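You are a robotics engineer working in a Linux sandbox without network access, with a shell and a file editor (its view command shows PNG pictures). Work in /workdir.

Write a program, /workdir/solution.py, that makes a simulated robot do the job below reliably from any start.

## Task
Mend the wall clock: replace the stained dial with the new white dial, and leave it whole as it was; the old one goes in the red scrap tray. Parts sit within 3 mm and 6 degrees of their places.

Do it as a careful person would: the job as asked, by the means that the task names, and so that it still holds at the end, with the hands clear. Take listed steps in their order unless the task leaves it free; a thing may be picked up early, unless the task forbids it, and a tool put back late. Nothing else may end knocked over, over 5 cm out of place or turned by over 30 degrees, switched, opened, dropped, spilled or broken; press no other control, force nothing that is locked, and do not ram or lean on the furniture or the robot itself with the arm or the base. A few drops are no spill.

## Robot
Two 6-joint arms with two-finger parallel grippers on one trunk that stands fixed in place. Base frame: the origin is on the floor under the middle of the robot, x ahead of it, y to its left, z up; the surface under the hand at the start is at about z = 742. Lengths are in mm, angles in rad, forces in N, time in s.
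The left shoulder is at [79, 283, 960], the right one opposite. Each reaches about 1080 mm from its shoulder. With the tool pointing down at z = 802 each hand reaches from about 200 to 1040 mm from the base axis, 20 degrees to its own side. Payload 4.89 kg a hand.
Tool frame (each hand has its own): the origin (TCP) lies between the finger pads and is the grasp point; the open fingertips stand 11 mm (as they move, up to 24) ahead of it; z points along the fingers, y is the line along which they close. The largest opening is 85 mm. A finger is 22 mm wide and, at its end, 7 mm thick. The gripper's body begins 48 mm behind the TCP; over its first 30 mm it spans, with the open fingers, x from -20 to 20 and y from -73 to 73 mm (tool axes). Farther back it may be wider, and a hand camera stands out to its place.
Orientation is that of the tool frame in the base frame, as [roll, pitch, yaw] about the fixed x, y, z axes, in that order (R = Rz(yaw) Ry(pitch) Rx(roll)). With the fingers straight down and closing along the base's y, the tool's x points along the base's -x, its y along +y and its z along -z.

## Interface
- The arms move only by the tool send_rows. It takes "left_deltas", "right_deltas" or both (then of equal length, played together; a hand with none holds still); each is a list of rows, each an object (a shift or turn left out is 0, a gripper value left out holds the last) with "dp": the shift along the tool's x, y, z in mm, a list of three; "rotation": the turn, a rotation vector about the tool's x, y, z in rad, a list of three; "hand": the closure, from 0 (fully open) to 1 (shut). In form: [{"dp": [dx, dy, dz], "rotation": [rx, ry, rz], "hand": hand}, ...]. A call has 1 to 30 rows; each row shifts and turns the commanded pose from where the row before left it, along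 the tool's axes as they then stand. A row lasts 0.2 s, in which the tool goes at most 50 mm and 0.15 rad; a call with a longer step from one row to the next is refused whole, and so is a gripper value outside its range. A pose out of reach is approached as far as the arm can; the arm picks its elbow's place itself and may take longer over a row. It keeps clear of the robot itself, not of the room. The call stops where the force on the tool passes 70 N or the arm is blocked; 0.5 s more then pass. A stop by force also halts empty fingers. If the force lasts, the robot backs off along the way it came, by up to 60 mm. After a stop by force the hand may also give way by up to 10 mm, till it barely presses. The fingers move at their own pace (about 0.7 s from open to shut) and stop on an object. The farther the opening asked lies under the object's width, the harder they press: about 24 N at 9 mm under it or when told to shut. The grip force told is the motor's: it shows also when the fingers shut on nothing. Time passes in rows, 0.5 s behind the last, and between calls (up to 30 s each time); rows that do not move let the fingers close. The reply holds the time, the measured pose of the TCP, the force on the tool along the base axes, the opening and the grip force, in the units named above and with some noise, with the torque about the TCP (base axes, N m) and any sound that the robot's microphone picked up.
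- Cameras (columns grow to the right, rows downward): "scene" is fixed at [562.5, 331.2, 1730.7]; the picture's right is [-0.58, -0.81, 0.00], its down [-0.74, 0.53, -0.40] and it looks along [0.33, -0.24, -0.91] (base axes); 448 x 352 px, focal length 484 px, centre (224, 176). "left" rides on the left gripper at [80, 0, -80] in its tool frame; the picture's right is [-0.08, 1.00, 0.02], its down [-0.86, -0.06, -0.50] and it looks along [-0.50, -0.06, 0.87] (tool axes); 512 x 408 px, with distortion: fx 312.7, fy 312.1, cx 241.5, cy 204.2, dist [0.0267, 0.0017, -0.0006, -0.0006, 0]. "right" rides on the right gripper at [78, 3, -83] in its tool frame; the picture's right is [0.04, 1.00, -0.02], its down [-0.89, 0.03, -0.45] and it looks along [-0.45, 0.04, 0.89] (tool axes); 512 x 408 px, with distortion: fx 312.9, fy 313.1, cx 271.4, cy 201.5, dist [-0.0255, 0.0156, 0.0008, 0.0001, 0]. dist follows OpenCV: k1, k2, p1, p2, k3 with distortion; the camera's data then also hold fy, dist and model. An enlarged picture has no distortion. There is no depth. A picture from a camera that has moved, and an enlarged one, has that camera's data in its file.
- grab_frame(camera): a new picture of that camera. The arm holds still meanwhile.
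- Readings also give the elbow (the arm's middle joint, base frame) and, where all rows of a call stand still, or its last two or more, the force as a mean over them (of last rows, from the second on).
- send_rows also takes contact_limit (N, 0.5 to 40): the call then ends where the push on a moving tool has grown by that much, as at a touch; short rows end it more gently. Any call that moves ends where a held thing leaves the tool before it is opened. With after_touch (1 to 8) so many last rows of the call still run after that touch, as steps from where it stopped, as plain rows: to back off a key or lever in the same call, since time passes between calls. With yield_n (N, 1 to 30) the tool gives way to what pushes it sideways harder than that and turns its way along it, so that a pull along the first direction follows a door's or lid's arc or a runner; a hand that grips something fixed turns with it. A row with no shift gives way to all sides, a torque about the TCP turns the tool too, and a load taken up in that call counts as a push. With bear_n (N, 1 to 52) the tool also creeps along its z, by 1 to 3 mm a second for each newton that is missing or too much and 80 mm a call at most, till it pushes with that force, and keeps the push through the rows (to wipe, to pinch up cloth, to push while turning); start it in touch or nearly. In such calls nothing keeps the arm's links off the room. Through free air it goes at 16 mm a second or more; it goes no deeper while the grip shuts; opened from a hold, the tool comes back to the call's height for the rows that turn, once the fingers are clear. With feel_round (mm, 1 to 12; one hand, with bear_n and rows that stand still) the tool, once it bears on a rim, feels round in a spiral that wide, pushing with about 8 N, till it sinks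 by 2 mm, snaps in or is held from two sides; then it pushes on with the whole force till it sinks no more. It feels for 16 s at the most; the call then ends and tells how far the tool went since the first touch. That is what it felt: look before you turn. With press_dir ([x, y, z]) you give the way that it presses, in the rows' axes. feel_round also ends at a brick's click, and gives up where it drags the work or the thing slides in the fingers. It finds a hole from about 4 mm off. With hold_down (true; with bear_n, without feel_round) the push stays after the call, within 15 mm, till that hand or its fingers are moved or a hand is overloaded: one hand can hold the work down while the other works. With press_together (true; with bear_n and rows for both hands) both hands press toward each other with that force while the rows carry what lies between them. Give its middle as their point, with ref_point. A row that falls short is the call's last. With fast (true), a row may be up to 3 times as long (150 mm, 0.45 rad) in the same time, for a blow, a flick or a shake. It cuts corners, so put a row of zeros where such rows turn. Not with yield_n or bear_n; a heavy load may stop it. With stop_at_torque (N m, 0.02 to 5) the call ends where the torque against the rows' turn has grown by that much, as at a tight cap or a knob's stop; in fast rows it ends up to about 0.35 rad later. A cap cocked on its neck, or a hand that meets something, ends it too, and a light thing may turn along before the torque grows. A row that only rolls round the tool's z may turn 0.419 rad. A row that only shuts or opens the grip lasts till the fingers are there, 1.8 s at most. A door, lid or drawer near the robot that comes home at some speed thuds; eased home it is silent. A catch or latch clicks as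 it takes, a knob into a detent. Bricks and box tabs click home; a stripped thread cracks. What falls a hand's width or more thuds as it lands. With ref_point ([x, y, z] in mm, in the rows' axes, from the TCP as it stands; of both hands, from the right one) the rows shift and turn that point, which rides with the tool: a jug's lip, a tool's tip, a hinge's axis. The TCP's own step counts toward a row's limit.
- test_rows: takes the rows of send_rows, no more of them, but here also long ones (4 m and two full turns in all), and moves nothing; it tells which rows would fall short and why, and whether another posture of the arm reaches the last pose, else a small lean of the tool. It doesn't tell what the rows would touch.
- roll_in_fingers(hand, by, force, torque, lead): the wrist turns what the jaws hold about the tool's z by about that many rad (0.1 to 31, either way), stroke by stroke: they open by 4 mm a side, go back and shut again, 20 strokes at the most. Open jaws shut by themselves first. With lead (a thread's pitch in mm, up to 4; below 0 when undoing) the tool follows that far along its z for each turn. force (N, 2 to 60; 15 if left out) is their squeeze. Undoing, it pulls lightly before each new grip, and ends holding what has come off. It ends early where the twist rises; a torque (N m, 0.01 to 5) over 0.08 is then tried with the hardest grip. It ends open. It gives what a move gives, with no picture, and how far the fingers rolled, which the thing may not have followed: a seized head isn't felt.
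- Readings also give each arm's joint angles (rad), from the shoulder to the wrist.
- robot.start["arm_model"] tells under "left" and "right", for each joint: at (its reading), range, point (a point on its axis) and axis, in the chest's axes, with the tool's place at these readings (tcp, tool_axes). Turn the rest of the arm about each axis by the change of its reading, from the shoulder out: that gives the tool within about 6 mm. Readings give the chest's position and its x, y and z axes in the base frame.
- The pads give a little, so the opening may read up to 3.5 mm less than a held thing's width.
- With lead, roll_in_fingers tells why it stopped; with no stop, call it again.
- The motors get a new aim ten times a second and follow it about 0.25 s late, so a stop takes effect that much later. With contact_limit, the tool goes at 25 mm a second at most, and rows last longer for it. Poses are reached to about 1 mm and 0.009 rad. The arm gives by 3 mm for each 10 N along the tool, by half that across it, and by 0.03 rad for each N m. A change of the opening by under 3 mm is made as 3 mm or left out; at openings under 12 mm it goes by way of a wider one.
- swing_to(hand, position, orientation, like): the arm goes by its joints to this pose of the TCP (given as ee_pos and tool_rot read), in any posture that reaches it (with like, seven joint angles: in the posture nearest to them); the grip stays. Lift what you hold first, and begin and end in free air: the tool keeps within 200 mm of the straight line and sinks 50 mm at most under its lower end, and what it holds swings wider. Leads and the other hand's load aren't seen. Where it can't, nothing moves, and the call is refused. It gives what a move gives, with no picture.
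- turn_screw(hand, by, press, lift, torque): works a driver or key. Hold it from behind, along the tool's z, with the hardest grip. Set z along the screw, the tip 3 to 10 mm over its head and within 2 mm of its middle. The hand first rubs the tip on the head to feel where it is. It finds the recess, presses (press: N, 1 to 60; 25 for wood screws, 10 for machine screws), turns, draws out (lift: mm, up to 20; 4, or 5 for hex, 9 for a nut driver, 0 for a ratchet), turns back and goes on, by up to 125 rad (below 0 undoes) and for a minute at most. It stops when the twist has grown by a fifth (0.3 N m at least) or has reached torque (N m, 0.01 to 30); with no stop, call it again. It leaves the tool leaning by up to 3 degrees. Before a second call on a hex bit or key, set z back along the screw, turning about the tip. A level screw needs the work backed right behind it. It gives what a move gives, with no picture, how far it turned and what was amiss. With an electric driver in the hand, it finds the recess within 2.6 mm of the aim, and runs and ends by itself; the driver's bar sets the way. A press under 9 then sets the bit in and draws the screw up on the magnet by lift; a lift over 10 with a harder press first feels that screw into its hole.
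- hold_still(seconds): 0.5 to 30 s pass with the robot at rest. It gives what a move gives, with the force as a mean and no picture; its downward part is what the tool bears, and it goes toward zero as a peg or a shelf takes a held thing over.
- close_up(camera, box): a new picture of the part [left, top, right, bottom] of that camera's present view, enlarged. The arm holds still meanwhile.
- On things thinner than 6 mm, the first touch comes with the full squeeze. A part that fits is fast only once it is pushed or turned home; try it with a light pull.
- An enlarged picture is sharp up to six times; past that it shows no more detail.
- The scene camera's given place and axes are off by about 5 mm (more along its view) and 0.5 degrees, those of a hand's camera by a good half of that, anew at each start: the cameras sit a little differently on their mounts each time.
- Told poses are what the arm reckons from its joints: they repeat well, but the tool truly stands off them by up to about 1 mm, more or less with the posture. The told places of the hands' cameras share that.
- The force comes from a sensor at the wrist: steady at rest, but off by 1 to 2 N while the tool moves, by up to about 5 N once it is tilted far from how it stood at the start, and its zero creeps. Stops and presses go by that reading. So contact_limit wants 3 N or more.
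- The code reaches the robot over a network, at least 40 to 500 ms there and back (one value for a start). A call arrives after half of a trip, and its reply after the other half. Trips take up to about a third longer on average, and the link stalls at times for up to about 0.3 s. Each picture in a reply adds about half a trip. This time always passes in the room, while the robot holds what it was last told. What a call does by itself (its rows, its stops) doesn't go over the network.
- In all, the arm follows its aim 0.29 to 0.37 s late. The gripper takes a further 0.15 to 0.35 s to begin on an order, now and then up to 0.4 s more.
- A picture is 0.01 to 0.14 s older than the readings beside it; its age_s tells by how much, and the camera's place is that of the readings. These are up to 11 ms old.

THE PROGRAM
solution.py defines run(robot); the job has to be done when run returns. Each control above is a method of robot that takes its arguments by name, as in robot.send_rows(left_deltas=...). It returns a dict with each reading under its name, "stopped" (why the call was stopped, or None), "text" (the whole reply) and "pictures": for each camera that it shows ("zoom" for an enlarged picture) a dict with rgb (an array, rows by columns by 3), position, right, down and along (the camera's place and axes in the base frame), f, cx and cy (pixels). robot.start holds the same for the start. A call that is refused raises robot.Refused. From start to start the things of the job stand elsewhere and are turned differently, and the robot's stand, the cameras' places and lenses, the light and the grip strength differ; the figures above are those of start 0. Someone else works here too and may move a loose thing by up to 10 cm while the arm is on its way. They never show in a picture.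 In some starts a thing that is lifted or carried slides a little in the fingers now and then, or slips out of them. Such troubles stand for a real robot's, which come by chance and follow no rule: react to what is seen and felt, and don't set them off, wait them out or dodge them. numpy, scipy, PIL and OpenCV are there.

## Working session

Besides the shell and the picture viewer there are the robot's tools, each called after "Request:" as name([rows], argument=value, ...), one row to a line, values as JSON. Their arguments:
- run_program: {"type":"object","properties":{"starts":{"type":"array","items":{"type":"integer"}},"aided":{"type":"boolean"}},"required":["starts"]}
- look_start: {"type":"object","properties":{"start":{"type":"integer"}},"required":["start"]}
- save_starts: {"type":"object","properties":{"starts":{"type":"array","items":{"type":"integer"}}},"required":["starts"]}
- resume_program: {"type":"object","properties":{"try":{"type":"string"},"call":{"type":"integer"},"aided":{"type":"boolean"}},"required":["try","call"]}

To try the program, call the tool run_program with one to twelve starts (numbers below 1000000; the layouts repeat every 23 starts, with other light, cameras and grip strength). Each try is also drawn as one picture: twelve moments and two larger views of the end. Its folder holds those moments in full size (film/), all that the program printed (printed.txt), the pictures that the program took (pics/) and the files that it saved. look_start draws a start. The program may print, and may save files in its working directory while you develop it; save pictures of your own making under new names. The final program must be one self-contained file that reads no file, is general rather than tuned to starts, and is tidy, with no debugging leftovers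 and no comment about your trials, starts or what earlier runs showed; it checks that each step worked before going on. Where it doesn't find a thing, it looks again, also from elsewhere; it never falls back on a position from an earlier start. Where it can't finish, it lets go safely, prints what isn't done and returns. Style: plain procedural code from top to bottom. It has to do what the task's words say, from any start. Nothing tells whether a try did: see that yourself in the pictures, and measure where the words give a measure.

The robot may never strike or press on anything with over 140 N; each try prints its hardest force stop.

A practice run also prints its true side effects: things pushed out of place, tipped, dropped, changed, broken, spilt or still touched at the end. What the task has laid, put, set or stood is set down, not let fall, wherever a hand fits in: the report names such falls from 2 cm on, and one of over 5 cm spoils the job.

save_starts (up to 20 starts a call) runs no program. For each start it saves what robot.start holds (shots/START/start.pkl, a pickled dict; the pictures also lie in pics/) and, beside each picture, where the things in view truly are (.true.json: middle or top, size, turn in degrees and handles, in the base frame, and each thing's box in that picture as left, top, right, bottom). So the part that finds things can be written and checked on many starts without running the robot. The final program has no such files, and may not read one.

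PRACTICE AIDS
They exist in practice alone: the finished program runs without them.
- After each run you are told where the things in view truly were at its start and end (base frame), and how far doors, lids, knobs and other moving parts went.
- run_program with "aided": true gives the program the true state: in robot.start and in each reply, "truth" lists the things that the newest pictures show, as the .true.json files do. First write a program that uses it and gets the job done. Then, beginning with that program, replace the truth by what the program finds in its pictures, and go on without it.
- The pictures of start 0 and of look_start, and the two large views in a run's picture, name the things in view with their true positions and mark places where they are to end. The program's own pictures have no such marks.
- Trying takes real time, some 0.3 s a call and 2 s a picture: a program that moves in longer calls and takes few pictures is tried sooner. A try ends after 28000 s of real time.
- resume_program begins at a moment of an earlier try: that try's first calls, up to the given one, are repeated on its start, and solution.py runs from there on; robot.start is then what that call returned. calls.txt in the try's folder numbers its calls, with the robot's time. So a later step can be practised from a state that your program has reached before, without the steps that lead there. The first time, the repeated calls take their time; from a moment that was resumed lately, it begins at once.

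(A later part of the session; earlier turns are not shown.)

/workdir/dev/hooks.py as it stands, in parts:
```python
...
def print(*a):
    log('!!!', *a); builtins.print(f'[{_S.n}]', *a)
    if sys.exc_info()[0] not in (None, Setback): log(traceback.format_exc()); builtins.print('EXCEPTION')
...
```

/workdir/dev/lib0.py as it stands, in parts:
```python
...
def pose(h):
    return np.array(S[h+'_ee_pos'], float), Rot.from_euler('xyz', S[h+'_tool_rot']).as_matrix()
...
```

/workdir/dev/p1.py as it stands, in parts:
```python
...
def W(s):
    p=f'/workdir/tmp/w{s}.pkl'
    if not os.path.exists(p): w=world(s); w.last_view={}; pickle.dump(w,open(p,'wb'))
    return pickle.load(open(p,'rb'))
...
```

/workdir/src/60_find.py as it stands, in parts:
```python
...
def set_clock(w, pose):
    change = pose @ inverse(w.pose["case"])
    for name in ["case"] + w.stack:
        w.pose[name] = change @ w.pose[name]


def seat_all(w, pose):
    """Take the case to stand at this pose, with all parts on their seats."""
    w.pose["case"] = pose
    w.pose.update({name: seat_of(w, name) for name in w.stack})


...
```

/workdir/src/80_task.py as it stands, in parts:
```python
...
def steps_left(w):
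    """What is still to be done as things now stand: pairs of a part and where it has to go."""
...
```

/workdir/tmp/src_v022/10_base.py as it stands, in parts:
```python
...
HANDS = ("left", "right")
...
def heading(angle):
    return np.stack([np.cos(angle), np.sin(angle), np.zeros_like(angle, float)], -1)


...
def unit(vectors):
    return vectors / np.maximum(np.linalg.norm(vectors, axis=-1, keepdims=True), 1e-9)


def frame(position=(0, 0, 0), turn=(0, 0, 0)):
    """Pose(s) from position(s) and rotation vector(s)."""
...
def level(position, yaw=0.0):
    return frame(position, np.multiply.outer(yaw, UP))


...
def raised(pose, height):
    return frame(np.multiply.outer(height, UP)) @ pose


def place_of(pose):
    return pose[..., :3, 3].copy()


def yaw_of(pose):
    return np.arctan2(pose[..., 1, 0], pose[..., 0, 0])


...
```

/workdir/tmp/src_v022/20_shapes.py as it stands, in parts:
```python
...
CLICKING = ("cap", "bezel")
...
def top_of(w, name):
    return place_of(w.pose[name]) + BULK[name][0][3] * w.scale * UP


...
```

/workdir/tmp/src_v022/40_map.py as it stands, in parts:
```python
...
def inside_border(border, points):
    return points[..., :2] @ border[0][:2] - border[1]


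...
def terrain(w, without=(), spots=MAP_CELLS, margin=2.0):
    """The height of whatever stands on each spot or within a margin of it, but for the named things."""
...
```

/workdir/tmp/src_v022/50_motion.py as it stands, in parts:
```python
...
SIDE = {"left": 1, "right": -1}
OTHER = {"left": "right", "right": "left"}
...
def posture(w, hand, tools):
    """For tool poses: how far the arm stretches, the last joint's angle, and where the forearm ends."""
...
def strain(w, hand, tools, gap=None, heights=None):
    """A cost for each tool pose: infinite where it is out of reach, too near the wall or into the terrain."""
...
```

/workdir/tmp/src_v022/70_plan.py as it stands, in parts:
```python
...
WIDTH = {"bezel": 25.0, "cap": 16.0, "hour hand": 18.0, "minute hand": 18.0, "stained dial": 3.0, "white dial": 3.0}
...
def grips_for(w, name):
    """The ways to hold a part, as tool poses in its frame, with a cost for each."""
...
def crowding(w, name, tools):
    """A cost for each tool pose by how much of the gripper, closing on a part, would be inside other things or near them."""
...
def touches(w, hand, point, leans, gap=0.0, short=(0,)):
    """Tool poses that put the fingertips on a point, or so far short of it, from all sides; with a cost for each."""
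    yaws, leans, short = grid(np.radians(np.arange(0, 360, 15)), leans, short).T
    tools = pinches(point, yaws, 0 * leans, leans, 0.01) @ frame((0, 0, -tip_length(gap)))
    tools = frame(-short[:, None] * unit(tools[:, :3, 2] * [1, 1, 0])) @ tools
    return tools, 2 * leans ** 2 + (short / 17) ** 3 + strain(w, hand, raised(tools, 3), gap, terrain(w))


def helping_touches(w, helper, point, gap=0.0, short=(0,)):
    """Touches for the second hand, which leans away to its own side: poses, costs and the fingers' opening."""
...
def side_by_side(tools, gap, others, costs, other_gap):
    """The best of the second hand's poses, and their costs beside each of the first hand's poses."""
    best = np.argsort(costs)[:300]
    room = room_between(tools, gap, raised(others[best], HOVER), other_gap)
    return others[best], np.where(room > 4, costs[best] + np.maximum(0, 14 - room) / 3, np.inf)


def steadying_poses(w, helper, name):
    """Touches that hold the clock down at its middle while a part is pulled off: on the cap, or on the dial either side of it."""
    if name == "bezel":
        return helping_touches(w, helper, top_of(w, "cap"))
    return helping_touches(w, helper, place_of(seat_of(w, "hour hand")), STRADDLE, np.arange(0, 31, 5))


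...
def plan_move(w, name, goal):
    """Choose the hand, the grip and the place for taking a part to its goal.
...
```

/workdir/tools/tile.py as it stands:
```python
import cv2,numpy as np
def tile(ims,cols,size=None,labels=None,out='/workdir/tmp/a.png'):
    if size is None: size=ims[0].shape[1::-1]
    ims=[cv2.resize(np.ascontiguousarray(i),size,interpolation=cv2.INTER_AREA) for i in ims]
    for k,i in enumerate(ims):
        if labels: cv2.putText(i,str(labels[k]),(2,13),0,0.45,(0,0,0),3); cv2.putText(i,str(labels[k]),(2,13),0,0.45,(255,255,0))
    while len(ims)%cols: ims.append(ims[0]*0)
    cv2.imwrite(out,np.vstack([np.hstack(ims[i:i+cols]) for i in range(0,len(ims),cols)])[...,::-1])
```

```bash
cd /workdir && cat src/10_base.py src/20_shapes.py src/30_vision.py
```

```text
"""Mend the wall clock: take it apart, scrap the stained dial, fit the white one, rebuild it at 3:00.

Every part is found by matching a model of its edges to the pictures: where it lies, again while it
is held, and once more after it is let go. Poses are 4 x 4 matrices; lengths are mm, angles rad.
"""
from types import SimpleNamespace

import cv2
import numpy as np
from scipy import ndimage
from scipy.spatial.transform import Rotation

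UP = np.array([0.0, 0.0, 1.0])
HANDS = ("left", "right")
BENCH_ABOUT = 742.0


class Setback(Exception):
    """A step did not work."""


# ---------------------------------------------------------------- poses

def heading(angle):
    return np.stack([np.cos(angle), np.sin(angle), np.zeros_like(angle, float)], -1)


def wrap(angle):
    return (angle + np.pi) % (2 * np.pi) - np.pi


def unit(vectors):
    return vectors / np.maximum(np.linalg.norm(vectors, axis=-1, keepdims=True), 1e-9)


def frame(position=(0, 0, 0), turn=(0, 0, 0)):
    """Pose(s) from position(s) and rotation vector(s)."""
    position, turn = np.broadcast_arrays(np.asarray(position, float), np.asarray(turn, float))
    pose = np.zeros(position.shape[:-1] + (4, 4))
    pose[..., :3, :3] = Rotation.from_rotvec(turn.reshape(-1, 3).copy()).as_matrix().reshape(turn.shape + (3,))
    pose[..., :3, 3] = position
    pose[..., 3, 3] = 1
    return pose


def level(position, yaw=0.0):
    return frame(position, np.multiply.outer(yaw, UP))


def inverse(pose):
    return np.linalg.inv(pose)


def apply(pose, points):
    return points @ np.swapaxes(pose[..., :3, :3], -1, -2) + pose[..., None, :3, 3]


def raised(pose, height):
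    return frame(np.multiply.outer(height, UP)) @ pose


def place_of(pose):
    return pose[..., :3, 3].copy()


def yaw_of(pose):
    return np.arctan2(pose[..., 1, 0], pose[..., 0, 0])


def tilt_of(pose):
    return np.arccos(np.clip(pose[..., 2, 2], -1, 1))


def turn_of(pose):
    return Rotation.from_matrix(pose[..., :3, :3]).as_rotvec()


def apart(a, b):
    """Level distance between poses."""
    return np.linalg.norm(a[..., :2, 3] - b[..., :2, 3], axis=-1)


def grid(*axes):
    return np.stack(np.meshgrid(*axes, indexing="ij"), -1).reshape(-1, len(axes)).astype(float)


# ---------------------------------------------------------------- shapes
# In units of a clock 200 across, which the measured scale turns into mm. A part's origin is the
# middle of its underside; its x points to 12 o'clock or along its pointer.
# An edge row is (point, tangent, printed); a tube is (inner radius, outer radius, bottom, top).

def circle(radius, z, count, printed=0, middle=(0, 0), span=np.pi):
    angles = (np.arange(count) + 0.5) / count * 2 * span - span
    return np.c_[radius * heading(angles) + [*middle, z], heading(angles + np.pi / 2), np.full(count, printed)]


def line(start, end, count, printed=0):
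    start, end = np.array(start, float), np.array(end, float)
    points = start + np.outer((np.arange(count) + 1) / (count + 1), end - start)
    return np.c_[points, np.tile([*unit(end - start), printed], (count, 1))]


def mirrored(edges):
    return np.vstack([edges, edges * [1, -1, 1, 1, -1, 1, 1]])


def make_shape(edges, tubes=(), walls=(), share=0.35):
    """Walls (radius, bottom, top) are cylinders whose outlines count as edges; `share` of the edges has to be in view."""
    return SimpleNamespace(edges=np.vstack(edges), tubes=np.array(tubes, float).reshape(-1, 4),
                           walls=np.array(walls, float).reshape(-1, 3), share=share)


def hand_shape(*corners):
    pointer = [mirrored(line((*a, 2.2), (*b, 2.2), int((b[0] - a[0]) / 2) + 3)) for a, b in zip(corners, corners[1:])]
    hub = [circle(radius, z, count) for radius, count in ((9, 44), (4.3, 22)) for z in (0, 10)]
    return make_shape(hub + pointer, [(4.3, 9, 0, 10)], [(9, 0, 10)])


DIAL = make_shape([circle(55.15, 3, 120, printed=1), circle(4.7, 3, 16), circle(64.3, 16, 40)]
                  + [line(50.5 * way + 3 * UP, 54.5 * way + 3 * UP, 3, printed=1)
                     for way in heading(np.arange(12) * np.pi / 6)],
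                  [(4.7, 61, 0, 3), (59.5, 63, 3, 9), (62, 64.3, 9, 16)])
# The two pins that take the dial's tab, and the hanging loop: they mark 12 o'clock on the case.
NOON_MARKS = np.vstack([mirrored(circle(1.5, 39, 6, middle=(70.4, 7.8))), circle(15.8, 11.6, 24, middle=(112.4, 0), span=2.2),
                        circle(11.8, 11.6, 20, middle=(112.4, 0), span=2.2)])
SHAPES = {
    "case": make_shape([circle(75.3, 32, 100), circle(75.5, 26, 100), circle(91, 26, 60),
                        circle(2.5, 63, 20), circle(4, 61.5, 24), circle(4, 32, 16), NOON_MARKS],
                       [(0, 98, 0, 14), (0, 91, 14, 26), (0, 75.3, 26, 32), (0, 4, 32, 61.5)], [(4, 34, 61.5)]),
    "bezel": make_shape([circle(85, 29, 100), circle(60.85, 31, 100), circle(60.85, 22.7, 80), circle(86.7, 0, 80)],
                        [(60.85, 75, 29, 31), (60.85, 85, 22.7, 29), (77, 85.4, 10, 22.7), (77, 86.1, 0, 10)]),
    "stained dial": DIAL,
    "white dial": DIAL,
    "hour hand": hand_shape((10, 2.15), (19.8, 1.65), (24.5, 6.25), (36.2, 0.5)),
    "minute hand": hand_shape((10, 2.2), (28.8, 1.65), (36.1, 4.1), (54.1, 0.5)),
    "cap": make_shape([circle(8, 11, 44), circle(4, 15, 26), circle(8, 0, 44), circle(4.3, 0, 22)],
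                      [(0, 8, 0, 11), (0, 6, 11, 13), (0, 4, 13, 15)], [(8, 0, 11)]),
}
# The outline of the wide-open fingers, in mm in the tool frame.
FINGERS = make_shape([mirrored(line(a, b, 10)) for a, b in (
    ((11, 42.7, 7.5), (11, 49.2, 7.5)), ((11, 49.2, 6), (11, 49.2, -2)),
    ((6, 42.7, 10.9), (-6, 42.7, 10.9)), ((-11, 42.7, 5), (-11, 42.7, -20)))])
# Where each part sits on the case, with the hands at 3:00.
SEATS = {"stained dial": level(32 * UP), "white dial": level(32 * UP), "hour hand": level(35 * UP, -np.pi / 2),
         "minute hand": level(45 * UP), "cap": level(55.7 * UP), "bezel": level(26 * UP)}
# The room that a thing takes, as upright rings (x, inner radius, outer radius, height), the main one first.
DIAL_BULK = [(0, 60, 65, 16), (0, 0, 62, 3), (69, 0, 6, 3)]
BULK = {"case": [(0, 0, 100, 16), (0, 0, 91, 26), (0, 0, 75, 32), (70, 0, 8, 39), (112, 0, 16, 14), (0, 0, 4, 63)],
        "bezel": [(0, 61, 87, 31)], "stained dial": DIAL_BULK, "white dial": DIAL_BULK, "cap": [(0, 0, 8, 15)],
        "hour hand": [(0, 0, 9, 10), (16, 0, 5, 2.2), (28, 0, 7, 2.2)],
        "minute hand": [(0, 0, 9, 10), (16, 0, 4, 2.2), (27, 0, 4, 2.2), (38, 0, 5, 2.2), (50, 0, 4, 2.2)]}
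DIALS = ("stained dial", "white dial")
POINTERS = ("hour hand", "minute hand")
SMALL = POINTERS + ("cap",)
CLICKING = ("cap", "bezel")
MENDED = ["white dial", "hour hand", "minute hand", "cap", "bezel"]
TRAY_RIM, TRAY_FLOOR, TRAY_WALL = 25.0, 4.0, 3.0


def outline(shape, eye):
    """The edges of a shape that can be seen from a point in its own frame."""
    edges = [shape.edges]
    for radius, bottom, top in shape.walls:
        spread = np.arccos(min(1.0, radius / max(np.hypot(*eye[:2]), 1e-6)))
        if np.hypot(*eye[:2]) > 0.25 * abs(eye[2]):
            for side in radius * heading(np.arctan2(eye[1], eye[0]) + np.array([spread, -spread])):
                edges.append(line(side + bottom * UP, side + top * UP, int((top - bottom) / 2)))
    edges = np.vstack(edges)
    return edges[~shaded(shape.tubes + [0.25, -0.25, 0.25, -0.25], edges[:, :3], eye)]


def shaded(tubes, points, eye):
    """Which points have one of the tubes between them and the eye."""
    ray = eye - points
    rise = np.where(np.abs(ray[:, 2:]) < 1e-6, 1e-6, ray[:, 2:])
    low, high = np.sort(np.clip([(tubes[:, k] - points[:, 2:]) / rise for k in (2, 3)], 0, 1), axis=0)
    a, b, c = ((u[:, :2] * v[:, :2]).sum(1)[:, None] for u, v in ((ray, ray), (ray, points), (points, points)))
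    first, nearest, last = (a * t * t + 2 * b * t + c for t in (low, np.clip(-b / (a + 1e-9), low, high), high))
    return ((high > low) & (nearest < tubes[:, 1] ** 2) & (np.maximum(first, last) > tubes[:, 0] ** 2)).any(1)


def clock_shape(w, seen=None):
    """The case with all that is on it; with `seen`, only that part's edges, in its own frame."""
    edges, tubes, walls = [], [], []
    for name in ["case"] + w.stack:
        shape, pose = SHAPES[name], inverse(w.pose[seen or "case"]) @ w.pose[name]
        pose[:3, 3] /= w.scale
        tubes.append(shape.tubes + [0, 0, pose[2, 3], pose[2, 3]])
        if seen in (None, name):
            edges.append(np.c_[apply(pose, shape.edges[:, :3]), shape.edges[:, 3:6] @ pose[:3, :3].T, shape.edges[:, 6]])
            walls.append(shape.walls + [0, pose[2, 3], pose[2, 3]])
    return make_shape(edges, np.vstack(tubes), np.vstack(walls))


def blade_of(shape):
    """The edges of a pointer without its hub."""
    return shape.edges[shape.edges[:, 0] > 9.5]


def hull_of(w, name):
    """Points of a part on which it may rest."""
    if name in SMALL:
        return SHAPES[name].edges[::4, :3] * w.scale
    return circle(61 if name in DIALS else 82, 0, 48)[:, :3] * w.scale


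def seat_of(w, name):
    return w.pose["case"] @ level(place_of(SEATS[name]) * w.scale, yaw_of(SEATS[name]))


def top_of(w, name):
    return place_of(w.pose[name]) + BULK[name][0][3] * w.scale * UP


def tip_length(gap):
    """How far the fingertips stand ahead of the TCP at this opening."""
    return np.sqrt(57.15 ** 2 - (gap / 2 - 5.7) ** 2) - 33.2


# ---------------------------------------------------------------- pictures

def tool_pose(w, hand):
    return frame(w.now[hand + "_ee_pos"], Rotation.from_euler("xyz", w.now[hand + "_tool_rot"]).as_rotvec())


def pixels(view, points):
    """Picture coordinates of points given in the camera's frame."""
    depth = np.maximum(points[..., 2], 1.0)
    x, y = points[..., 0] / depth, points[..., 1] / depth
    if view.dist is not None:
        k1, k2, p1, p2, k3 = (float(k) for k in view.dist)
        r2 = np.minimum(x * x + y * y, 2.0)
        k = 1 + r2 * (k1 + r2 * (k2 + r2 * k3))
        x, y = x * k + 2 * p1 * x * y + p2 * (r2 + 2 * x * x), y * k + 2 * p2 * x * y + p1 * (r2 + 2 * y * y)
    return np.stack([view.cx - 0.5 + view.fx * x, view.cy - 0.5 + view.fy * y], -1)


def sample(image, at):
    if not at.size:
        return np.zeros(at.shape[:-1] + image.shape[2:], np.float32)
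    at = np.clip(at, -1e4, 1e4).astype(np.float32)
    return cv2.remap(image, at[..., 0], at[..., 1], cv2.INTER_LINEAR)


def make_view(w, camera, picture):
    """A picture with its camera's corrected pose and a mask of what the fingers leave clear."""
    told = frame(picture["position"])
    told[:3, :3] = np.column_stack([picture["right"], picture["down"], picture["along"]])
    rgb = np.asarray(picture["rgb"], np.float32)
    view = SimpleNamespace(rgb=rgb, told=told, pose=told @ w.tweak[camera], dist=picture.get("dist"), fields={},
                           fx=picture["f"], fy=picture.get("fy", picture["f"]), cx=picture["cx"], cy=picture["cy"],
                           clear=np.pad(np.ones(np.subtract(rgb.shape[:2], 6), np.float32), 3))
    if camera in HANDS:
        view.tool = told @ inverse(w.mount.setdefault(camera, inverse(tool_pose(w, camera)) @ told))
        half, tip = w.now[camera + "_finger_gap"] / 2, tip_length(w.now[camera + "_finger_gap"])
        blocks = (grid((-11, 11.5), (half - 0.5, half + 7.5), (tip - 1.5, tip - 40)),
                  np.vstack([grid((-8, 9), (half + 6, half + 13), (tip - 5,)),
                             grid((-10, 11), (half + 6, half + 16), (tip - 45,))]),
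                  np.vstack([grid((-19, 19), (half + 4, half + 32), (tip - 42,)), grid((-19, 19), (8, 70), (-62,))]))
        for block in blocks:
            for side in (1, -1):
                corners = pixels(view, apply(inverse(view.pose) @ view.tool, block * [1, side, 1]))
                cv2.fillConvexPoly(view.clear, cv2.convexHull(np.round(corners).astype(np.int32)), 0)
    return view


def listen(w, reply):
    w.heard += " ".join(row for row in reply["text"].splitlines() if row.startswith("heard"))
    return reply


def look(w, camera):
    w.last_view[camera] = make_view(w, camera, listen(w, w.robot.grab_frame(camera=camera))["pictures"][camera])
    return w.last_view[camera]


def look_closely(w, camera, points):
    """An enlarged picture of these points; the camera has not moved since its last plain picture."""
    view = w.last_view[camera]
    size = np.array(view.rgb.shape[1::-1])
    at = np.clip(pixels(view, apply(inverse(view.pose), points)), 0, size)
    half = size / 2 * np.clip(((np.ptp(at, axis=0) + 30) / size).max(), 0.2, 0.95)
    middle = np.clip((at.min(0) + at.max(0)) / 2, half, size - half)
    reply = w.robot.close_up(camera=camera, box=[int(v) for v in (*(middle - half), *(middle + half))])
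    return make_view(w, camera, listen(w, reply)["pictures"]["zoom"])


def to_camera(w, view, pose):
    return inverse(view.pose) @ pose @ np.diag([w.scale, w.scale, w.scale, 1])


def with_mask(view, clear):
    return SimpleNamespace(**{**vars(view), "clear": clear})


def behind(w, view, name):
    """The view less what a part in front hides."""
    rows, columns = view.clear.shape
    at = grid(np.arange(2, rows, 4), np.arange(2, columns, 4))
    far = 600 * np.c_[(at[:, 1] - view.cx) / view.fx, (at[:, 0] - view.cy) / view.fy, np.ones(len(at))]
    back = inverse(to_camera(w, view, w.pose[name]))
    hidden = shaded(SHAPES[name].tubes + [-2, 2, -1, 1], apply(back, far), place_of(back))
    hidden = cv2.resize(hidden.reshape(-1, len(range(2, columns, 4))).astype(np.float32), (columns, rows))
    return with_mask(view, view.clear * (hidden < 0.1))


def in_sight(w, view, pose, edges):
    """The share of these edges that lies in the clear part of the picture."""
    return flatten(view, apply(pose, edges[:, :3] * w.scale)[None])[1].mean()


def flatten(view, points):
    """The colours at a 2-D array of points, and which of them are in clear view."""
    at = pixels(view, apply(inverse(view.pose), points))
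    return sample(view.rgb, at), sample(view.clear, at) > 0.99


# ---------------------------------------------------------------- matching shapes to pictures

def edge_field(view, blur):
    """The edge direction (as a doubled angle) at each pixel, of length 1 where the edge is distinct."""
    blur = 2 ** (round(2 * np.log2(max(blur, 0.7))) / 2)
    if blur not in view.fields:
        smooth = cv2.GaussianBlur(view.rgb, (0, 0), max(0.6, 0.5 * blur))
        gy, gx = np.gradient(smooth, axis=(0, 1))
        tensor = np.dstack([(gx * gx - gy * gy).sum(2), (2 * gx * gy).sum(2), (gx * gx + gy * gy).sum(2)])
        tensor = cv2.GaussianBlur(tensor, (0, 0), 0.8 * blur)
        view.fields[blur] = tensor[..., :2] / (tensor[..., 2:] + np.float32(6 / max(1, blur) ** 1.5))
    return view.fields[blur]


def agreement(view, shape, poses, blur):
    """How well (up to 1) the picture's edges run along the shape's, for poses in the camera's frame."""
    marks = np.zeros(len(poses))
    field = edge_field(view, blur) * view.clear[..., None]
    eyes = -np.einsum("kij,ki->kj", poses[:, :3, :3], poses[:, :3, 3]) / (poses[:, :3, 0] ** 2).sum(1)[:, None]
    _, group = np.unique(np.round(unit(eyes) * 5) @ [1, 16, 256], return_inverse=True)
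    for members in np.split(np.argsort(group, kind="stable"), np.cumsum(np.bincount(group))[:-1]):
        edges = outline(shape, eyes[members[0]]).astype(np.float32)
        edges = edges[::1 + (len(edges) // 100 if len(poses) > 50 else 0)]
        for chunk in np.array_split(members, 1 + len(members) // 2000):
            pose = poses[chunk].astype(np.float32)
            points, tangents = apply(pose, edges[:, :3]), edges[:, 3:6] @ np.swapaxes(pose[:, :3, :3], 1, 2)
            at = pixels(view, points)
            dx, dy = (tangents[..., k] * points[..., 2] - points[..., k] * tangents[..., 2] for k in (0, 1))
            found = sample(field, at)
            along = (found[..., 0] * (dy * dy - dx * dx) - found[..., 1] * 2 * dx * dy) / (dx * dx + dy * dy + 1e-9)
            marks[chunk] = along.sum(1) / np.maximum(sample(view.clear, at).sum(1), shape.share * max(len(edges), 20))
    return marks


def nearest_edges(view, shape, pose, reach):
    """For the shape's visible points: the points, the picture's edges beside them, and their normals."""
    edges = outline(shape, place_of(inverse(pose)))
    at = pixels(view, apply(pose, edges[:, :3]))
    along = unit(pixels(view, apply(pose, edges[:, :3] + 0.01 * edges[:, 3:6])) - at)
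    across = along[:, ::-1] * [1, -1]
    steps = np.arange(-round(2 * reach) - 4, round(2 * reach) + 5) / 2
    smooth = cv2.GaussianBlur(view.rgb, (0, 0), 0.7)
    profile = sum(sample(smooth, (at + k * along)[:, None] + steps[:, None] * across[:, None]) for k in (-1.5, 0, 1.5)) / 3
    grey = profile.sum(2)
    strength = np.where(edges[:, 6:] > 0, grey[:, 6:] + grey[:, :-6] - 2 * grey[:, 3:-3],
                        np.linalg.norm(profile[:, 4:-2] - profile[:, 2:-4], axis=2))
    before, here, after, steps = strength[:, :-2], strength[:, 1:-1], strength[:, 2:], steps[4:-4]
    merit = ((here > before) & (here >= after) & (here > 2.5)) * np.sqrt(np.abs(here)) * np.exp(-1.5 * (steps / reach) ** 2)
    best = np.arange(len(edges)), merit.argmax(1)
    offset = steps[best[1]] + 0.25 * (before - after)[best] / np.minimum((before + after - 2 * here)[best], -1e-6)
    found = at + offset[:, None] * across
    good = (merit[best] > 0) & (sample(view.clear, np.stack([at, found])).min(0) > 0.99)
    return edges[good, :3], found[good], across[good]


def fit(sights, poses_at, spread, reach=1.5):
    """Least squares: the numbers x, each within about `spread` of 0, that lay shapes on the pictures' edges.

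    sights are pairs (view, shape); poses_at(x) gives each shape's pose in its camera's frame."""
    spread = np.asarray(spread, float)
    x = np.zeros(len(spread))
    for shrink in (1, 0.8, 0.6, 0.4, 0.3, 0.2):
        poses = poses_at(x * spread)
        reaches = [1.5 + shrink * reach * view.fx / np.linalg.norm(place_of(pose)) for (view, _), pose in zip(sights, poses)]
        pairs = [nearest_edges(*sight, pose, r) for sight, pose, r in zip(sights, poses, reaches)]
        tolerance = np.concatenate([np.full(len(pair[0]), r / 2.5) for pair, r in zip(pairs, reaches)])

        def misses(values):
            return np.concatenate([((pixels(view, apply(pose, points)) - found) * across).sum(1) for
                                   (view, _), pose, (points, found, across) in zip(sights, poses_at(values * spread), pairs)])

        miss = misses(x)
        slope = np.stack([(misses(x + 1e-3 * e) - miss) / 1e-3 for e in np.eye(len(x))], 1)
        step = np.zeros(len(x))
        for _ in range(8):
            weight = 1 / (1 + ((miss + slope @ step) / tolerance) ** 2) ** 2
            step = -np.linalg.solve(slope.T @ (slope * weight[:, None]) + np.eye(len(x)), slope.T @ (weight * miss) + x)
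        x += step
    return x * spread


def refine(w, views, shape, pose, spread, pivot=None):
    """The nearby pose that fits best; `spread` holds shifts and turns along and about the pivot's axes."""
    pivot = pose if pivot is None else pivot

    def moved(x):
        return pivot @ frame(x[:3], x[3:]) @ inverse(pivot) @ pose

    return moved(fit([(view, shape) for view in views], lambda x: [to_camera(w, view, moved(x)) for view in views], spread))


def marks_of(w, views, shape, poses, blur=0.3):
    """How well the pictures, blurred by so many mm, show the shape at each pose."""
    marks = 0
    for view in views:
        seen = to_camera(w, view, poses)
        marks += agreement(view, shape, seen, blur * view.fx / np.median(np.linalg.norm(place_of(seen), axis=1)))
    return marks / len(views)


def mark_of(w, views, shape, pose):
    return marks_of(w, views, shape, pose[None])[0]


def search(w, views, shape, seeds, spacing, spread, pivot=None, tries=4):
    """The best-fitting pose and its mark, starting from seed poses that lie about `spacing` apart."""
    marks = marks_of(w, views, shape, seeds, 0.6 * spacing)
    jitter = np.random.default_rng(0).normal(size=(4, 300, 6)) * spread
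    jitter[:, 0] = 0
    results = []
    for _ in range(tries):
        pose = seeds[marks.argmax()]
        axes = slice(0 if spread[5] else 2, 3)
        alike = np.linalg.norm(seeds[:, :3, axes] - pose[:3, axes], axis=(1, 2)) < 0.4
        marks[alike & (np.linalg.norm(place_of(seeds) - place_of(pose), axis=1) < 3 * spacing)] = -1
        for shrink, moves in zip((0.7, 0.5, 0.3, 0.15), jitter):
            about = pose if pivot is None else pivot
            near = about @ frame(shrink * moves[:, :3], shrink * moves[:, 3:]) @ inverse(about) @ pose
            pose = near[marks_of(w, views, shape, near, 0.7 * shrink * spacing).argmax()]
        pose = refine(w, views, shape, pose, spread, pivot)
        results.append((pose, mark_of(w, views, shape, pose)))
        if marks.max() < 0:
            break
    return max(results, key=lambda result: result[1])


def scatter(pose, reach, spacing, turns=(0,), heights=(0,)):
    """Copies of a pose, shifted over a level disc and turned about the upright."""
    steps = np.arange(-(reach // spacing), reach // spacing + 1) * spacing
    moves = grid(steps, steps, heights, turns)
    moves = moves[np.hypot(moves[:, 0], moves[:, 1]) <= reach]
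    return level(place_of(pose) + moves[:, :3], moves[:, 3]) @ frame(-place_of(pose)) @ pose


def read_noon(w, view, pose):
    """A dial's pose turned so that its x points to the printed 12, and how well the numerals match."""
    face = np.zeros((440, 440), np.uint8)
    for hour in range(1, 13):
        (width, _), _ = cv2.getTextSize(str(hour), cv2.FONT_HERSHEY_TRIPLEX, 2.1, 4)
        x, y = 220 + 166 * np.sin(hour * np.pi / 6), 220 - 166 * np.cos(hour * np.pi / 6)
        cv2.putText(face, str(hour), (int(x - width / 2 + 2), int(y + 22)), cv2.FONT_HERSHEY_TRIPLEX, 2.1, 255, 4)
    ring = np.arange(30, 51, 0.5)[:, None, None] * heading(np.radians(np.arange(360)))
    drawn = sample(face.astype(np.float32), 220 - 4 * ring[..., 1::-1])
    colours, clear = flatten(view, apply(pose, (ring + 3 * UP) * w.scale))
    ink, clear = -np.log(colours.sum(2) + 10), clear.astype(np.float32)
    ink, drawn = ((cv2.GaussianBlur(image * mask, (0, 0), 1.5) / (cv2.GaussianBlur(mask, (0, 0), 1.5) + 1e-6)
                   - cv2.GaussianBlur(image * mask, (0, 0), 6) / (cv2.GaussianBlur(mask, (0, 0), 6) + 1e-6)) * mask
                  for image, mask in ((ink, clear), (drawn, np.ones_like(clear))))
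    turned = [np.roll(drawn, degrees, 1) * clear for degrees in range(360)]
    match = np.array([(ink * each).sum() / (np.linalg.norm(ink) * np.linalg.norm(each) + 1e-6) for each in turned])
    return pose @ level((0, 0, 0), np.radians(match.argmax())), match.max()


def read_blade(w, views, shape, pose):
    """A pointer's pose turned about its hub till its blade fits, and the blade's mark."""
    blade = make_shape([blade_of(shape)], shape.tubes, share=0.7)
    return search(w, views, blade, pose @ level((0, 0, 0), np.arange(0, 6.28, 0.03)), 1, [0, 0, 0, 0, 0, 0.03], tries=2)


def finger_sight(view):
    return with_mask(view, np.ones_like(view.clear)), FINGERS


def align_to_fingers(w, hand, views):
    """Correct where a hand's camera sits from where its pictures show the open fingers."""
    shifts = frame(grid(*[np.arange(-9, 9.1, 0.75)] * 3))
    sights = [finger_sight(view) for view in views]
    rough = shifts[sum(agreement(*sight, inverse(w.mount[hand] @ shifts), 1.0) for sight in sights).argmax()]
    x = fit(sights, lambda x: [inverse(view.told @ rough @ frame(x[:3], x[3:])) @ view.tool for view in views],
            [3, 3, 3, 0.01, 0.01, 0.01], reach=1.0)
    w.tweak[hand] = rough @ frame(x[:3], x[3:])
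    for view in views:
        view.pose = view.told @ w.tweak[hand]
```

```bash
cd /workdir && cat dev/p1.py | head -40; ls runs/022_start48; which black yapf autopep8; python3 -c "import black" 2>&1 | tail -1; cat src/*.py | awk 'length>120' | wc -l
```

```text
from off import *
import os,copy
def W(s):
    p=f'/workdir/tmp/w{s}.pkl'
    if not os.path.exists(p): w=world(s); w.last_view={}; pickle.dump(w,open(p,'wb'))
    return pickle.load(open(p,'rb'))
if __name__=='__main__':
  for s in map(int,sys.argv[1:]):
    w=W(s); print(s,place_of(w.pose['case'])[:2],end=' ')
    for name in ('bezel','cap'):
        t=time.time()
        try: hand,grip,g2,place=plan_move(w,name,'bench')
        except Setback as e: print('!!',e,end=' '); w.stack.remove(name); w.pose[name]=level((500,0,742)); continue
        S=steadying_poses(w,OTHER[hand],name); tool=(w.pose[name]@grip)[None]
        P,(c,)=side_by_side(tool,WIDTH[name],*S); p=P[c.argmin()]
        at=apply(inverse(w.pose["case"])@p,np.array([[-10.5*np.sign(p[2,0]),0,tip_length(S[2])]]))[0]
        print(f'[{name} n{np.isfinite(S[1]).sum()} {hand[0]} mylean{grip[2,0]:.2f} c{c.min():.1f} lean{np.arcsin(p[2,0]):.1f} room{room_between(tool,WIDTH[name],p[None],S[2])[0,0]:.0f} r{np.hypot(*at[:2]):.0f} dir{np.degrees(np.arctan2(p[1,2],p[0,2])):.0f} span{posture(w,OTHER[hand],p)[0]:.0f} {time.time()-t:.1f}s]',end=' ')
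        w.stack.remove(name); w.pose[name]=place
    print()
calls.txt
film
film.png
log.txt
pics
printed.txt
solution.py
trace.pkl
ModuleNotFoundError: No module named 'black'
56which: no black in (/usr/local/sbin:/usr/local/bin:/usr/sbin:/usr/bin:/sbin:/bin)
which: no yapf in (/usr/local/sbin:/usr/local/bin:/usr/sbin:/usr/bin:/sbin:/bin)
which: no autopep8 in (/usr/local/sbin:/usr/local/bin:/usr/sbin:/usr/bin:/sbin:/bin)
```

```bash
cd /workdir && cat > dev/p9.py <<'E'
from p1 import *
def chain(w):
    out=[]
    for _ in range(16):
        st=steps_left(w)
        if not st: return out
        name,goal=st[0]
        try: hand,grip,g2,place=plan_move(w,name,goal)
        except Setback as e: return out+[f'!!{name}>{goal}']
        if name in w.stack: w.stack.remove(name)
        w.pose[name]=place
        if g2!=goal: out.append('via')
        if g2=='clock':
            w.stack.append(name); w.fitted.append(name)
            if name in CLICKING:
                helper, top = OTHER[hand], top_of(w, name)
                across = (70 * w.scale if name == "bezel" else 0) * unit(np.array([0.4, SIDE[hand], 0]))
                tools, costs = touches(w, hand, top + across, (-0.2, 0, 0.2, 0.4, 0.6))
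                if name == "bezel":
                    others, pairs = side_by_side(tools, 0, *helping_touches(w, helper, top - across)); costs += pairs.min(1)
                if not np.isfinite(costs.min()): out.append('!!press '+name)
    return out+['!!loop']
for s in map(int,sys.argv[1:]):
    res=[]
    for d,a in [(100,0),(70,0),(100,45),(100,90),(100,180),(100,270),(100,315)]:
        w=W(s)
        for k,v in dict(fitted=[],bad_spots=[],setbacks=0,dice=np.random.default_rng(0)).items(): setattr(w,k,v)
        c=w.pose['case']; new=frame(d*heading(np.radians(a)))@c
        ring=place_of(new)+100*w.scale*heading(np.arange(0,6.28,.1))
        if (terrain(w,['case',*w.stack],ring[:,:2],0)>w.bench).any() or inside_border(w.front,place_of(new))<60: res.append(f'{d}@{a}:x'); continue
        set_clock(w,new)
        res.append(f'{d}@{a}:'+(','.join(chain(w)) or 'ok'))
    print(s,place_of(c)[:2].round(),w.main,' '.join(res),flush=True)
E
cd dev && (timeout 570 python3 p9.py 0 1 2 3 4 5 > ../tmp/p9a.txt 2>&1 & timeout 570 python3 p9.py 6 7 8 9 10 11 > ../tmp/p9b.txt 2>&1; wait); cat ../tmp/p9a.txt ../tmp/p9b.txt
```

```text
0 [854.  44.] left 100@0:x 70@0:ok 100@45:x 100@90:x 100@180:ok 100@270:x 100@315:x
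1 [890. 165.] left 100@0:!!bezel>bench 70@0:!!hour hand>bench 100@45:!!bezel>bench 100@90:ok 100@180:ok 100@270:via 100@315:!!hour hand>bench
2 [821. -47.] right 100@0:ok 70@0:ok 100@45:ok 100@90:ok 100@180:ok 100@270:x 100@315:ok
3 [849. 141.] left 100@0:x 70@0:x 100@45:!!minute hand>bench 100@90:x 100@180:ok 100@270:x 100@315:ok
4 [841. 129.] left 100@0:via 70@0:via 100@45:via 100@90:ok 100@180:ok 100@270:ok 100@315:via
5 [769. 165.] left 100@0:ok 70@0:ok 100@45:x 100@90:x 100@180:ok 100@270:ok 100@315:via
6 [803. 122.] left 100@0:ok 70@0:ok 100@45:x 100@90:x 100@180:ok 100@270:ok 100@315:ok
7 [847. 167.] left 100@0:ok 70@0:ok 100@45:x 100@90:x 100@180:ok 100@270:ok 100@315:ok
8 [803. 170.] left 100@0:ok 70@0:ok 100@45:ok 100@90:x 100@180:ok 100@270:ok 100@315:ok
9 [737. 224.] left 100@0:ok 70@0:ok 100@45:x 100@90:x 100@180:ok 100@270:x 100@315:x
10 [722. 254.] left 100@0:x 70@0:x 100@45:ok 100@90:ok 100@180:ok 100@270:x 100@315:ok
11 [806. 245.] left 100@0:ok 70@0:ok 100@45:x 100@90:x 100@180:ok 100@270:ok 100@315:ok
```

```bash
cd /workdir/dev && cat > p10.py <<'E'
from p1 import *
for s,d,a in [(3,100,45),(1,70,0),(1,100,315),(1,100,45)]:
    w=W(s)
    for k,v in dict(fitted=[],bad_spots=[],setbacks=0,dice=np.random.default_rng(0)).items(): setattr(w,k,v)
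    set_clock(w,frame(d*heading(np.radians(a)))@w.pose['case'])
    print(s,place_of(w.pose['case']),'noon',np.degrees(yaw_of(w.pose['case'])).round(),'shoulders',w.shoulder,'dist',[np.linalg.norm((place_of(w.pose['case'])-w.shoulder[h])[:2]).round() for h in HANDS])
    for name in w.stack[:0:-1]:
        try: hand,grip,g2,place=plan_move(w,name,'bench')
        except Setback:
            grips,gc=grips_for(w,name); tools=w.pose[name]@grips
            print('  ',name,'crowd ok',np.isfinite(crowding(w,name,tools)).sum(),'of',len(grips))
            for h in HANDS:
                sp,roll,_=posture(w,h,tools); sp2=posture(w,h,raised(tools,60))[0]
                o=np.argsort(sp)[:5]; print('    ',h,'span',sp[o],sp2[o],'roll',roll[o],'crowd',crowding(w,name,tools)[o],'strain',strain(w,h,tools)[o])
            break
        w.stack.remove(name); w.pose[name]=place
for s in range(12):
    w=W(s); print(s,min(np.linalg.norm((place_of(w.pose['case'])-w.shoulder[h])[:2]).round() for h in HANDS),max(np.linalg.norm((place_of(w.pose['case'])-w.shoulder[h])[:2]).round() for h in HANDS),'dial',min(np.linalg.norm((place_of(w.pose['white dial'])-w.shoulder[h])[:2]).round() for h in HANDS),'tray',min(np.linalg.norm((place_of(w.pose['tray'])-w.shoulder[h])[:2]).round() for h in HANDS),end=' | ')
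E
python3 p10.py
```

```text
3 [919.71 211.71 730.  ] noon -26.0 shoulders {'left': array([ 60. , 419.9, 959.8]), 'right': array([  60. , -420.1,  959.8])} dist [np.float64(885.0), np.float64(1067.0)]
   minute hand crowd ok 2 of 30
     left span [702.85 702.85 703.56 703.56 713.71] [709.03 709.03 709.92 709.92 720.47] roll [-3.12  0.02  0.39 -2.75  0.76] crowd [inf inf inf inf inf] strain [ inf 0.   0.05 1.36 0.09]
     right span [906.47 906.47 927.62 927.62 933.05] [911.65 911.65 933.19 933.19 939.3 ] roll [ 0.63 -2.51  1.   -2.14 -2.51] crowd [inf inf inf inf inf] strain [inf inf inf inf inf]
1 [960. 165. 741.] noon -20.0 shoulders {'left': array([ 60. , 419.9, 960.3]), 'right': array([  60. , -420.1,  960.3])} dist [np.float64(935.0), np.float64(1073.0)]
   hour hand crowd ok 30 of 30
     left span [800.02 800.02 810.95 810.95 814.2 ] [806.83 806.83 818.62 818.62 821.93] roll [ 2.08 -1.06  1.52 -1.62 -1.03] crowd [0. 0. 0. 0. 0.] strain [1.26 1.13  inf  inf  inf]
     right span [896.22 896.22 908.08 908.08 927.84] [901.49 901.49 913.68 913.68 933.92] roll [-0.43  2.71  2.34 -0.8   1.97] crowd [0. 0. 0. 0. 0.] strain [inf inf inf inf inf]
1 [960.71  94.29 741.  ] noon -20.0 shoulders {'left': array([ 60. , 419.9, 960.3]), 'right': array([  60. , -420.1,  960.3])} dist [np.float64(958.0), np.float64(1037.0)]
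   hour hand crowd ok 30 of 30
     left span [827.59 827.59 827.91 827.91 839.29] [834.32 834.32 835.25 835.25 846.86] roll [ 2.01 -1.13  1.44 -1.7  -1.11] crowd [0. 0. 0. 0. 0.] strain [inf inf inf inf inf]
     right span [861.05 861.05 874.37 874.37 895.34] [866.59 866.59 880.29 880.29 901.76] roll [ 2.64 -0.5   2.27 -0.87  1.9 ] crowd [0. 0. 0. 0. 0.] strain [inf inf inf inf inf]
1 [960.71 235.71 741.  ] noon -20.0 shoulders {'left': array([ 60. , 419.9, 960.3]), 'right': array([  60. , -420.1,  960.3])} dist [np.float64(919.0), np.float64(1114.0)]
   bezel crowd ok 62 of 62
     left span [738.61 738.61 739.48 739.48 740.26] [748.56 748.56 749.42 749.42 750.19] roll [ 1.7  -1.44 -1.25  1.89  1.51] crowd [1. 1. 1. 1. 1.] strain [0.21 0.18 0.16 0.24 0.19]
     right span [934.37 934.37 934.63 934.63 936.58] [942.26 942.26 942.52 942.52 944.45] roll [ 1.37 -1.77 -1.59  1.55  1.18] crowd [1. 1. 1. 1. 1.] strain [inf inf inf inf inf]
0 878.0 920.0 dial 864.0 tray 861.0 | 1 868.0 1016.0 dial 842.0 tray 857.0 | 2 847.0 893.0 dial 723.0 tray 903.0 | 3 837.0 968.0 dial 841.0 tray 850.0 | 4 833.0 955.0 dial 891.0 tray 850.0 | 5 754.0 919.0 dial 1016.0 tray 726.0 | 6 801.0 920.0 dial 822.0 tray 801.0 | 7 827.0 982.0 dial 952.0 tray 828.0 | 8 784.0 949.0 dial 882.0 tray 784.0 | 9 705.0 934.0 dial 886.0 tray 751.0 | 10 683.0 945.0 dial 981.0 tray 691.0 | 11 766.0 999.0 dial 799.0 tray 718.0 | 
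```

```bash
cd /workdir && cat > dev/p11.py <<'E'
from p1 import *
import off
w=W(1)
for k,v in dict(fitted=[],bad_spots=[],setbacks=0,dice=np.random.default_rng(0)).items(): setattr(w,k,v)
w.clutter*=0; w.wall=(heading(0.),-np.inf); w.pose['tray']=level((500,900,742)); w.pose['white dial']=level((500,-600,742))
full=list(w.stack)
for noon in map(float,sys.argv[1:]):
  print('noon',noon)
  for x in (880,900,920,940,960,980):
    row=[]
    for y in (-100,0,60,120,200,280):
        w.stack=list(full); seat_all(w,level((x,y,w.bench),np.radians(noon)))
        w.main=min(HANDS,key=lambda h:np.linalg.norm(place_of(w.pose['case'])-w.shoulder[h])); h=w.main; bad=''
        for name in full[:0:-1]:
            grips,gc=grips_for(w,name); tools=w.pose[name]@grips
            c=gc+strain(w,h,tools)+strain(w,h,raised(tools,60))
            if name in CLICKING:
                ok=np.isfinite(c)
                c=c[ok]+side_by_side(tools[ok],WIDTH[name],*steadying_poses(w,OTHER[h],name))[1].min(1) if ok.any() else c
            if not np.isfinite(c.min()): bad+=name[0]
            w.stack.remove(name); w.pose[name]=level((400,0,742))
        row.append((bad or '.').ljust(5))
    print(x,' '.join(row),flush=True)
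E
cd dev; python3 p11.py -20 > ../tmp/a.txt & python3 p11.py 0 20 > ../tmp/b.txt; wait; cat ../tmp/a.txt ../tmp/b.txt
```

```text
noon -20.0
880 .     .     .     .     .     .    
900 .     h     .     .     .     b    
920 .     h     h     .     .     bc   
940 .     ch    h     .     .     bc   
960 .     bcmh  ch    h     b     bc   
980 bch   bcmh  bcmh  bch   bch   bc   
noon 0.0
880 .     .     .     .     .     .    
900 .     .     .     .     .     b    
920 .     .     .     .     .     bc   
940 .     h     .     .     .     bc   
960 h     bcmh  ch    .     bc    bc   
980 bch   bcmh  bcmh  bch   bch   bc   
noon 20.0
880 .     .     .     .     .     .    
900 .     .     .     .     .     b    
920 .     .     .     .     .     bc   
940 h     mh    .     .     .     bc   
960 h     bcmh  .     c     b     bc   
980 bch   bcmh  bcmh  bc    bc    bc   
```

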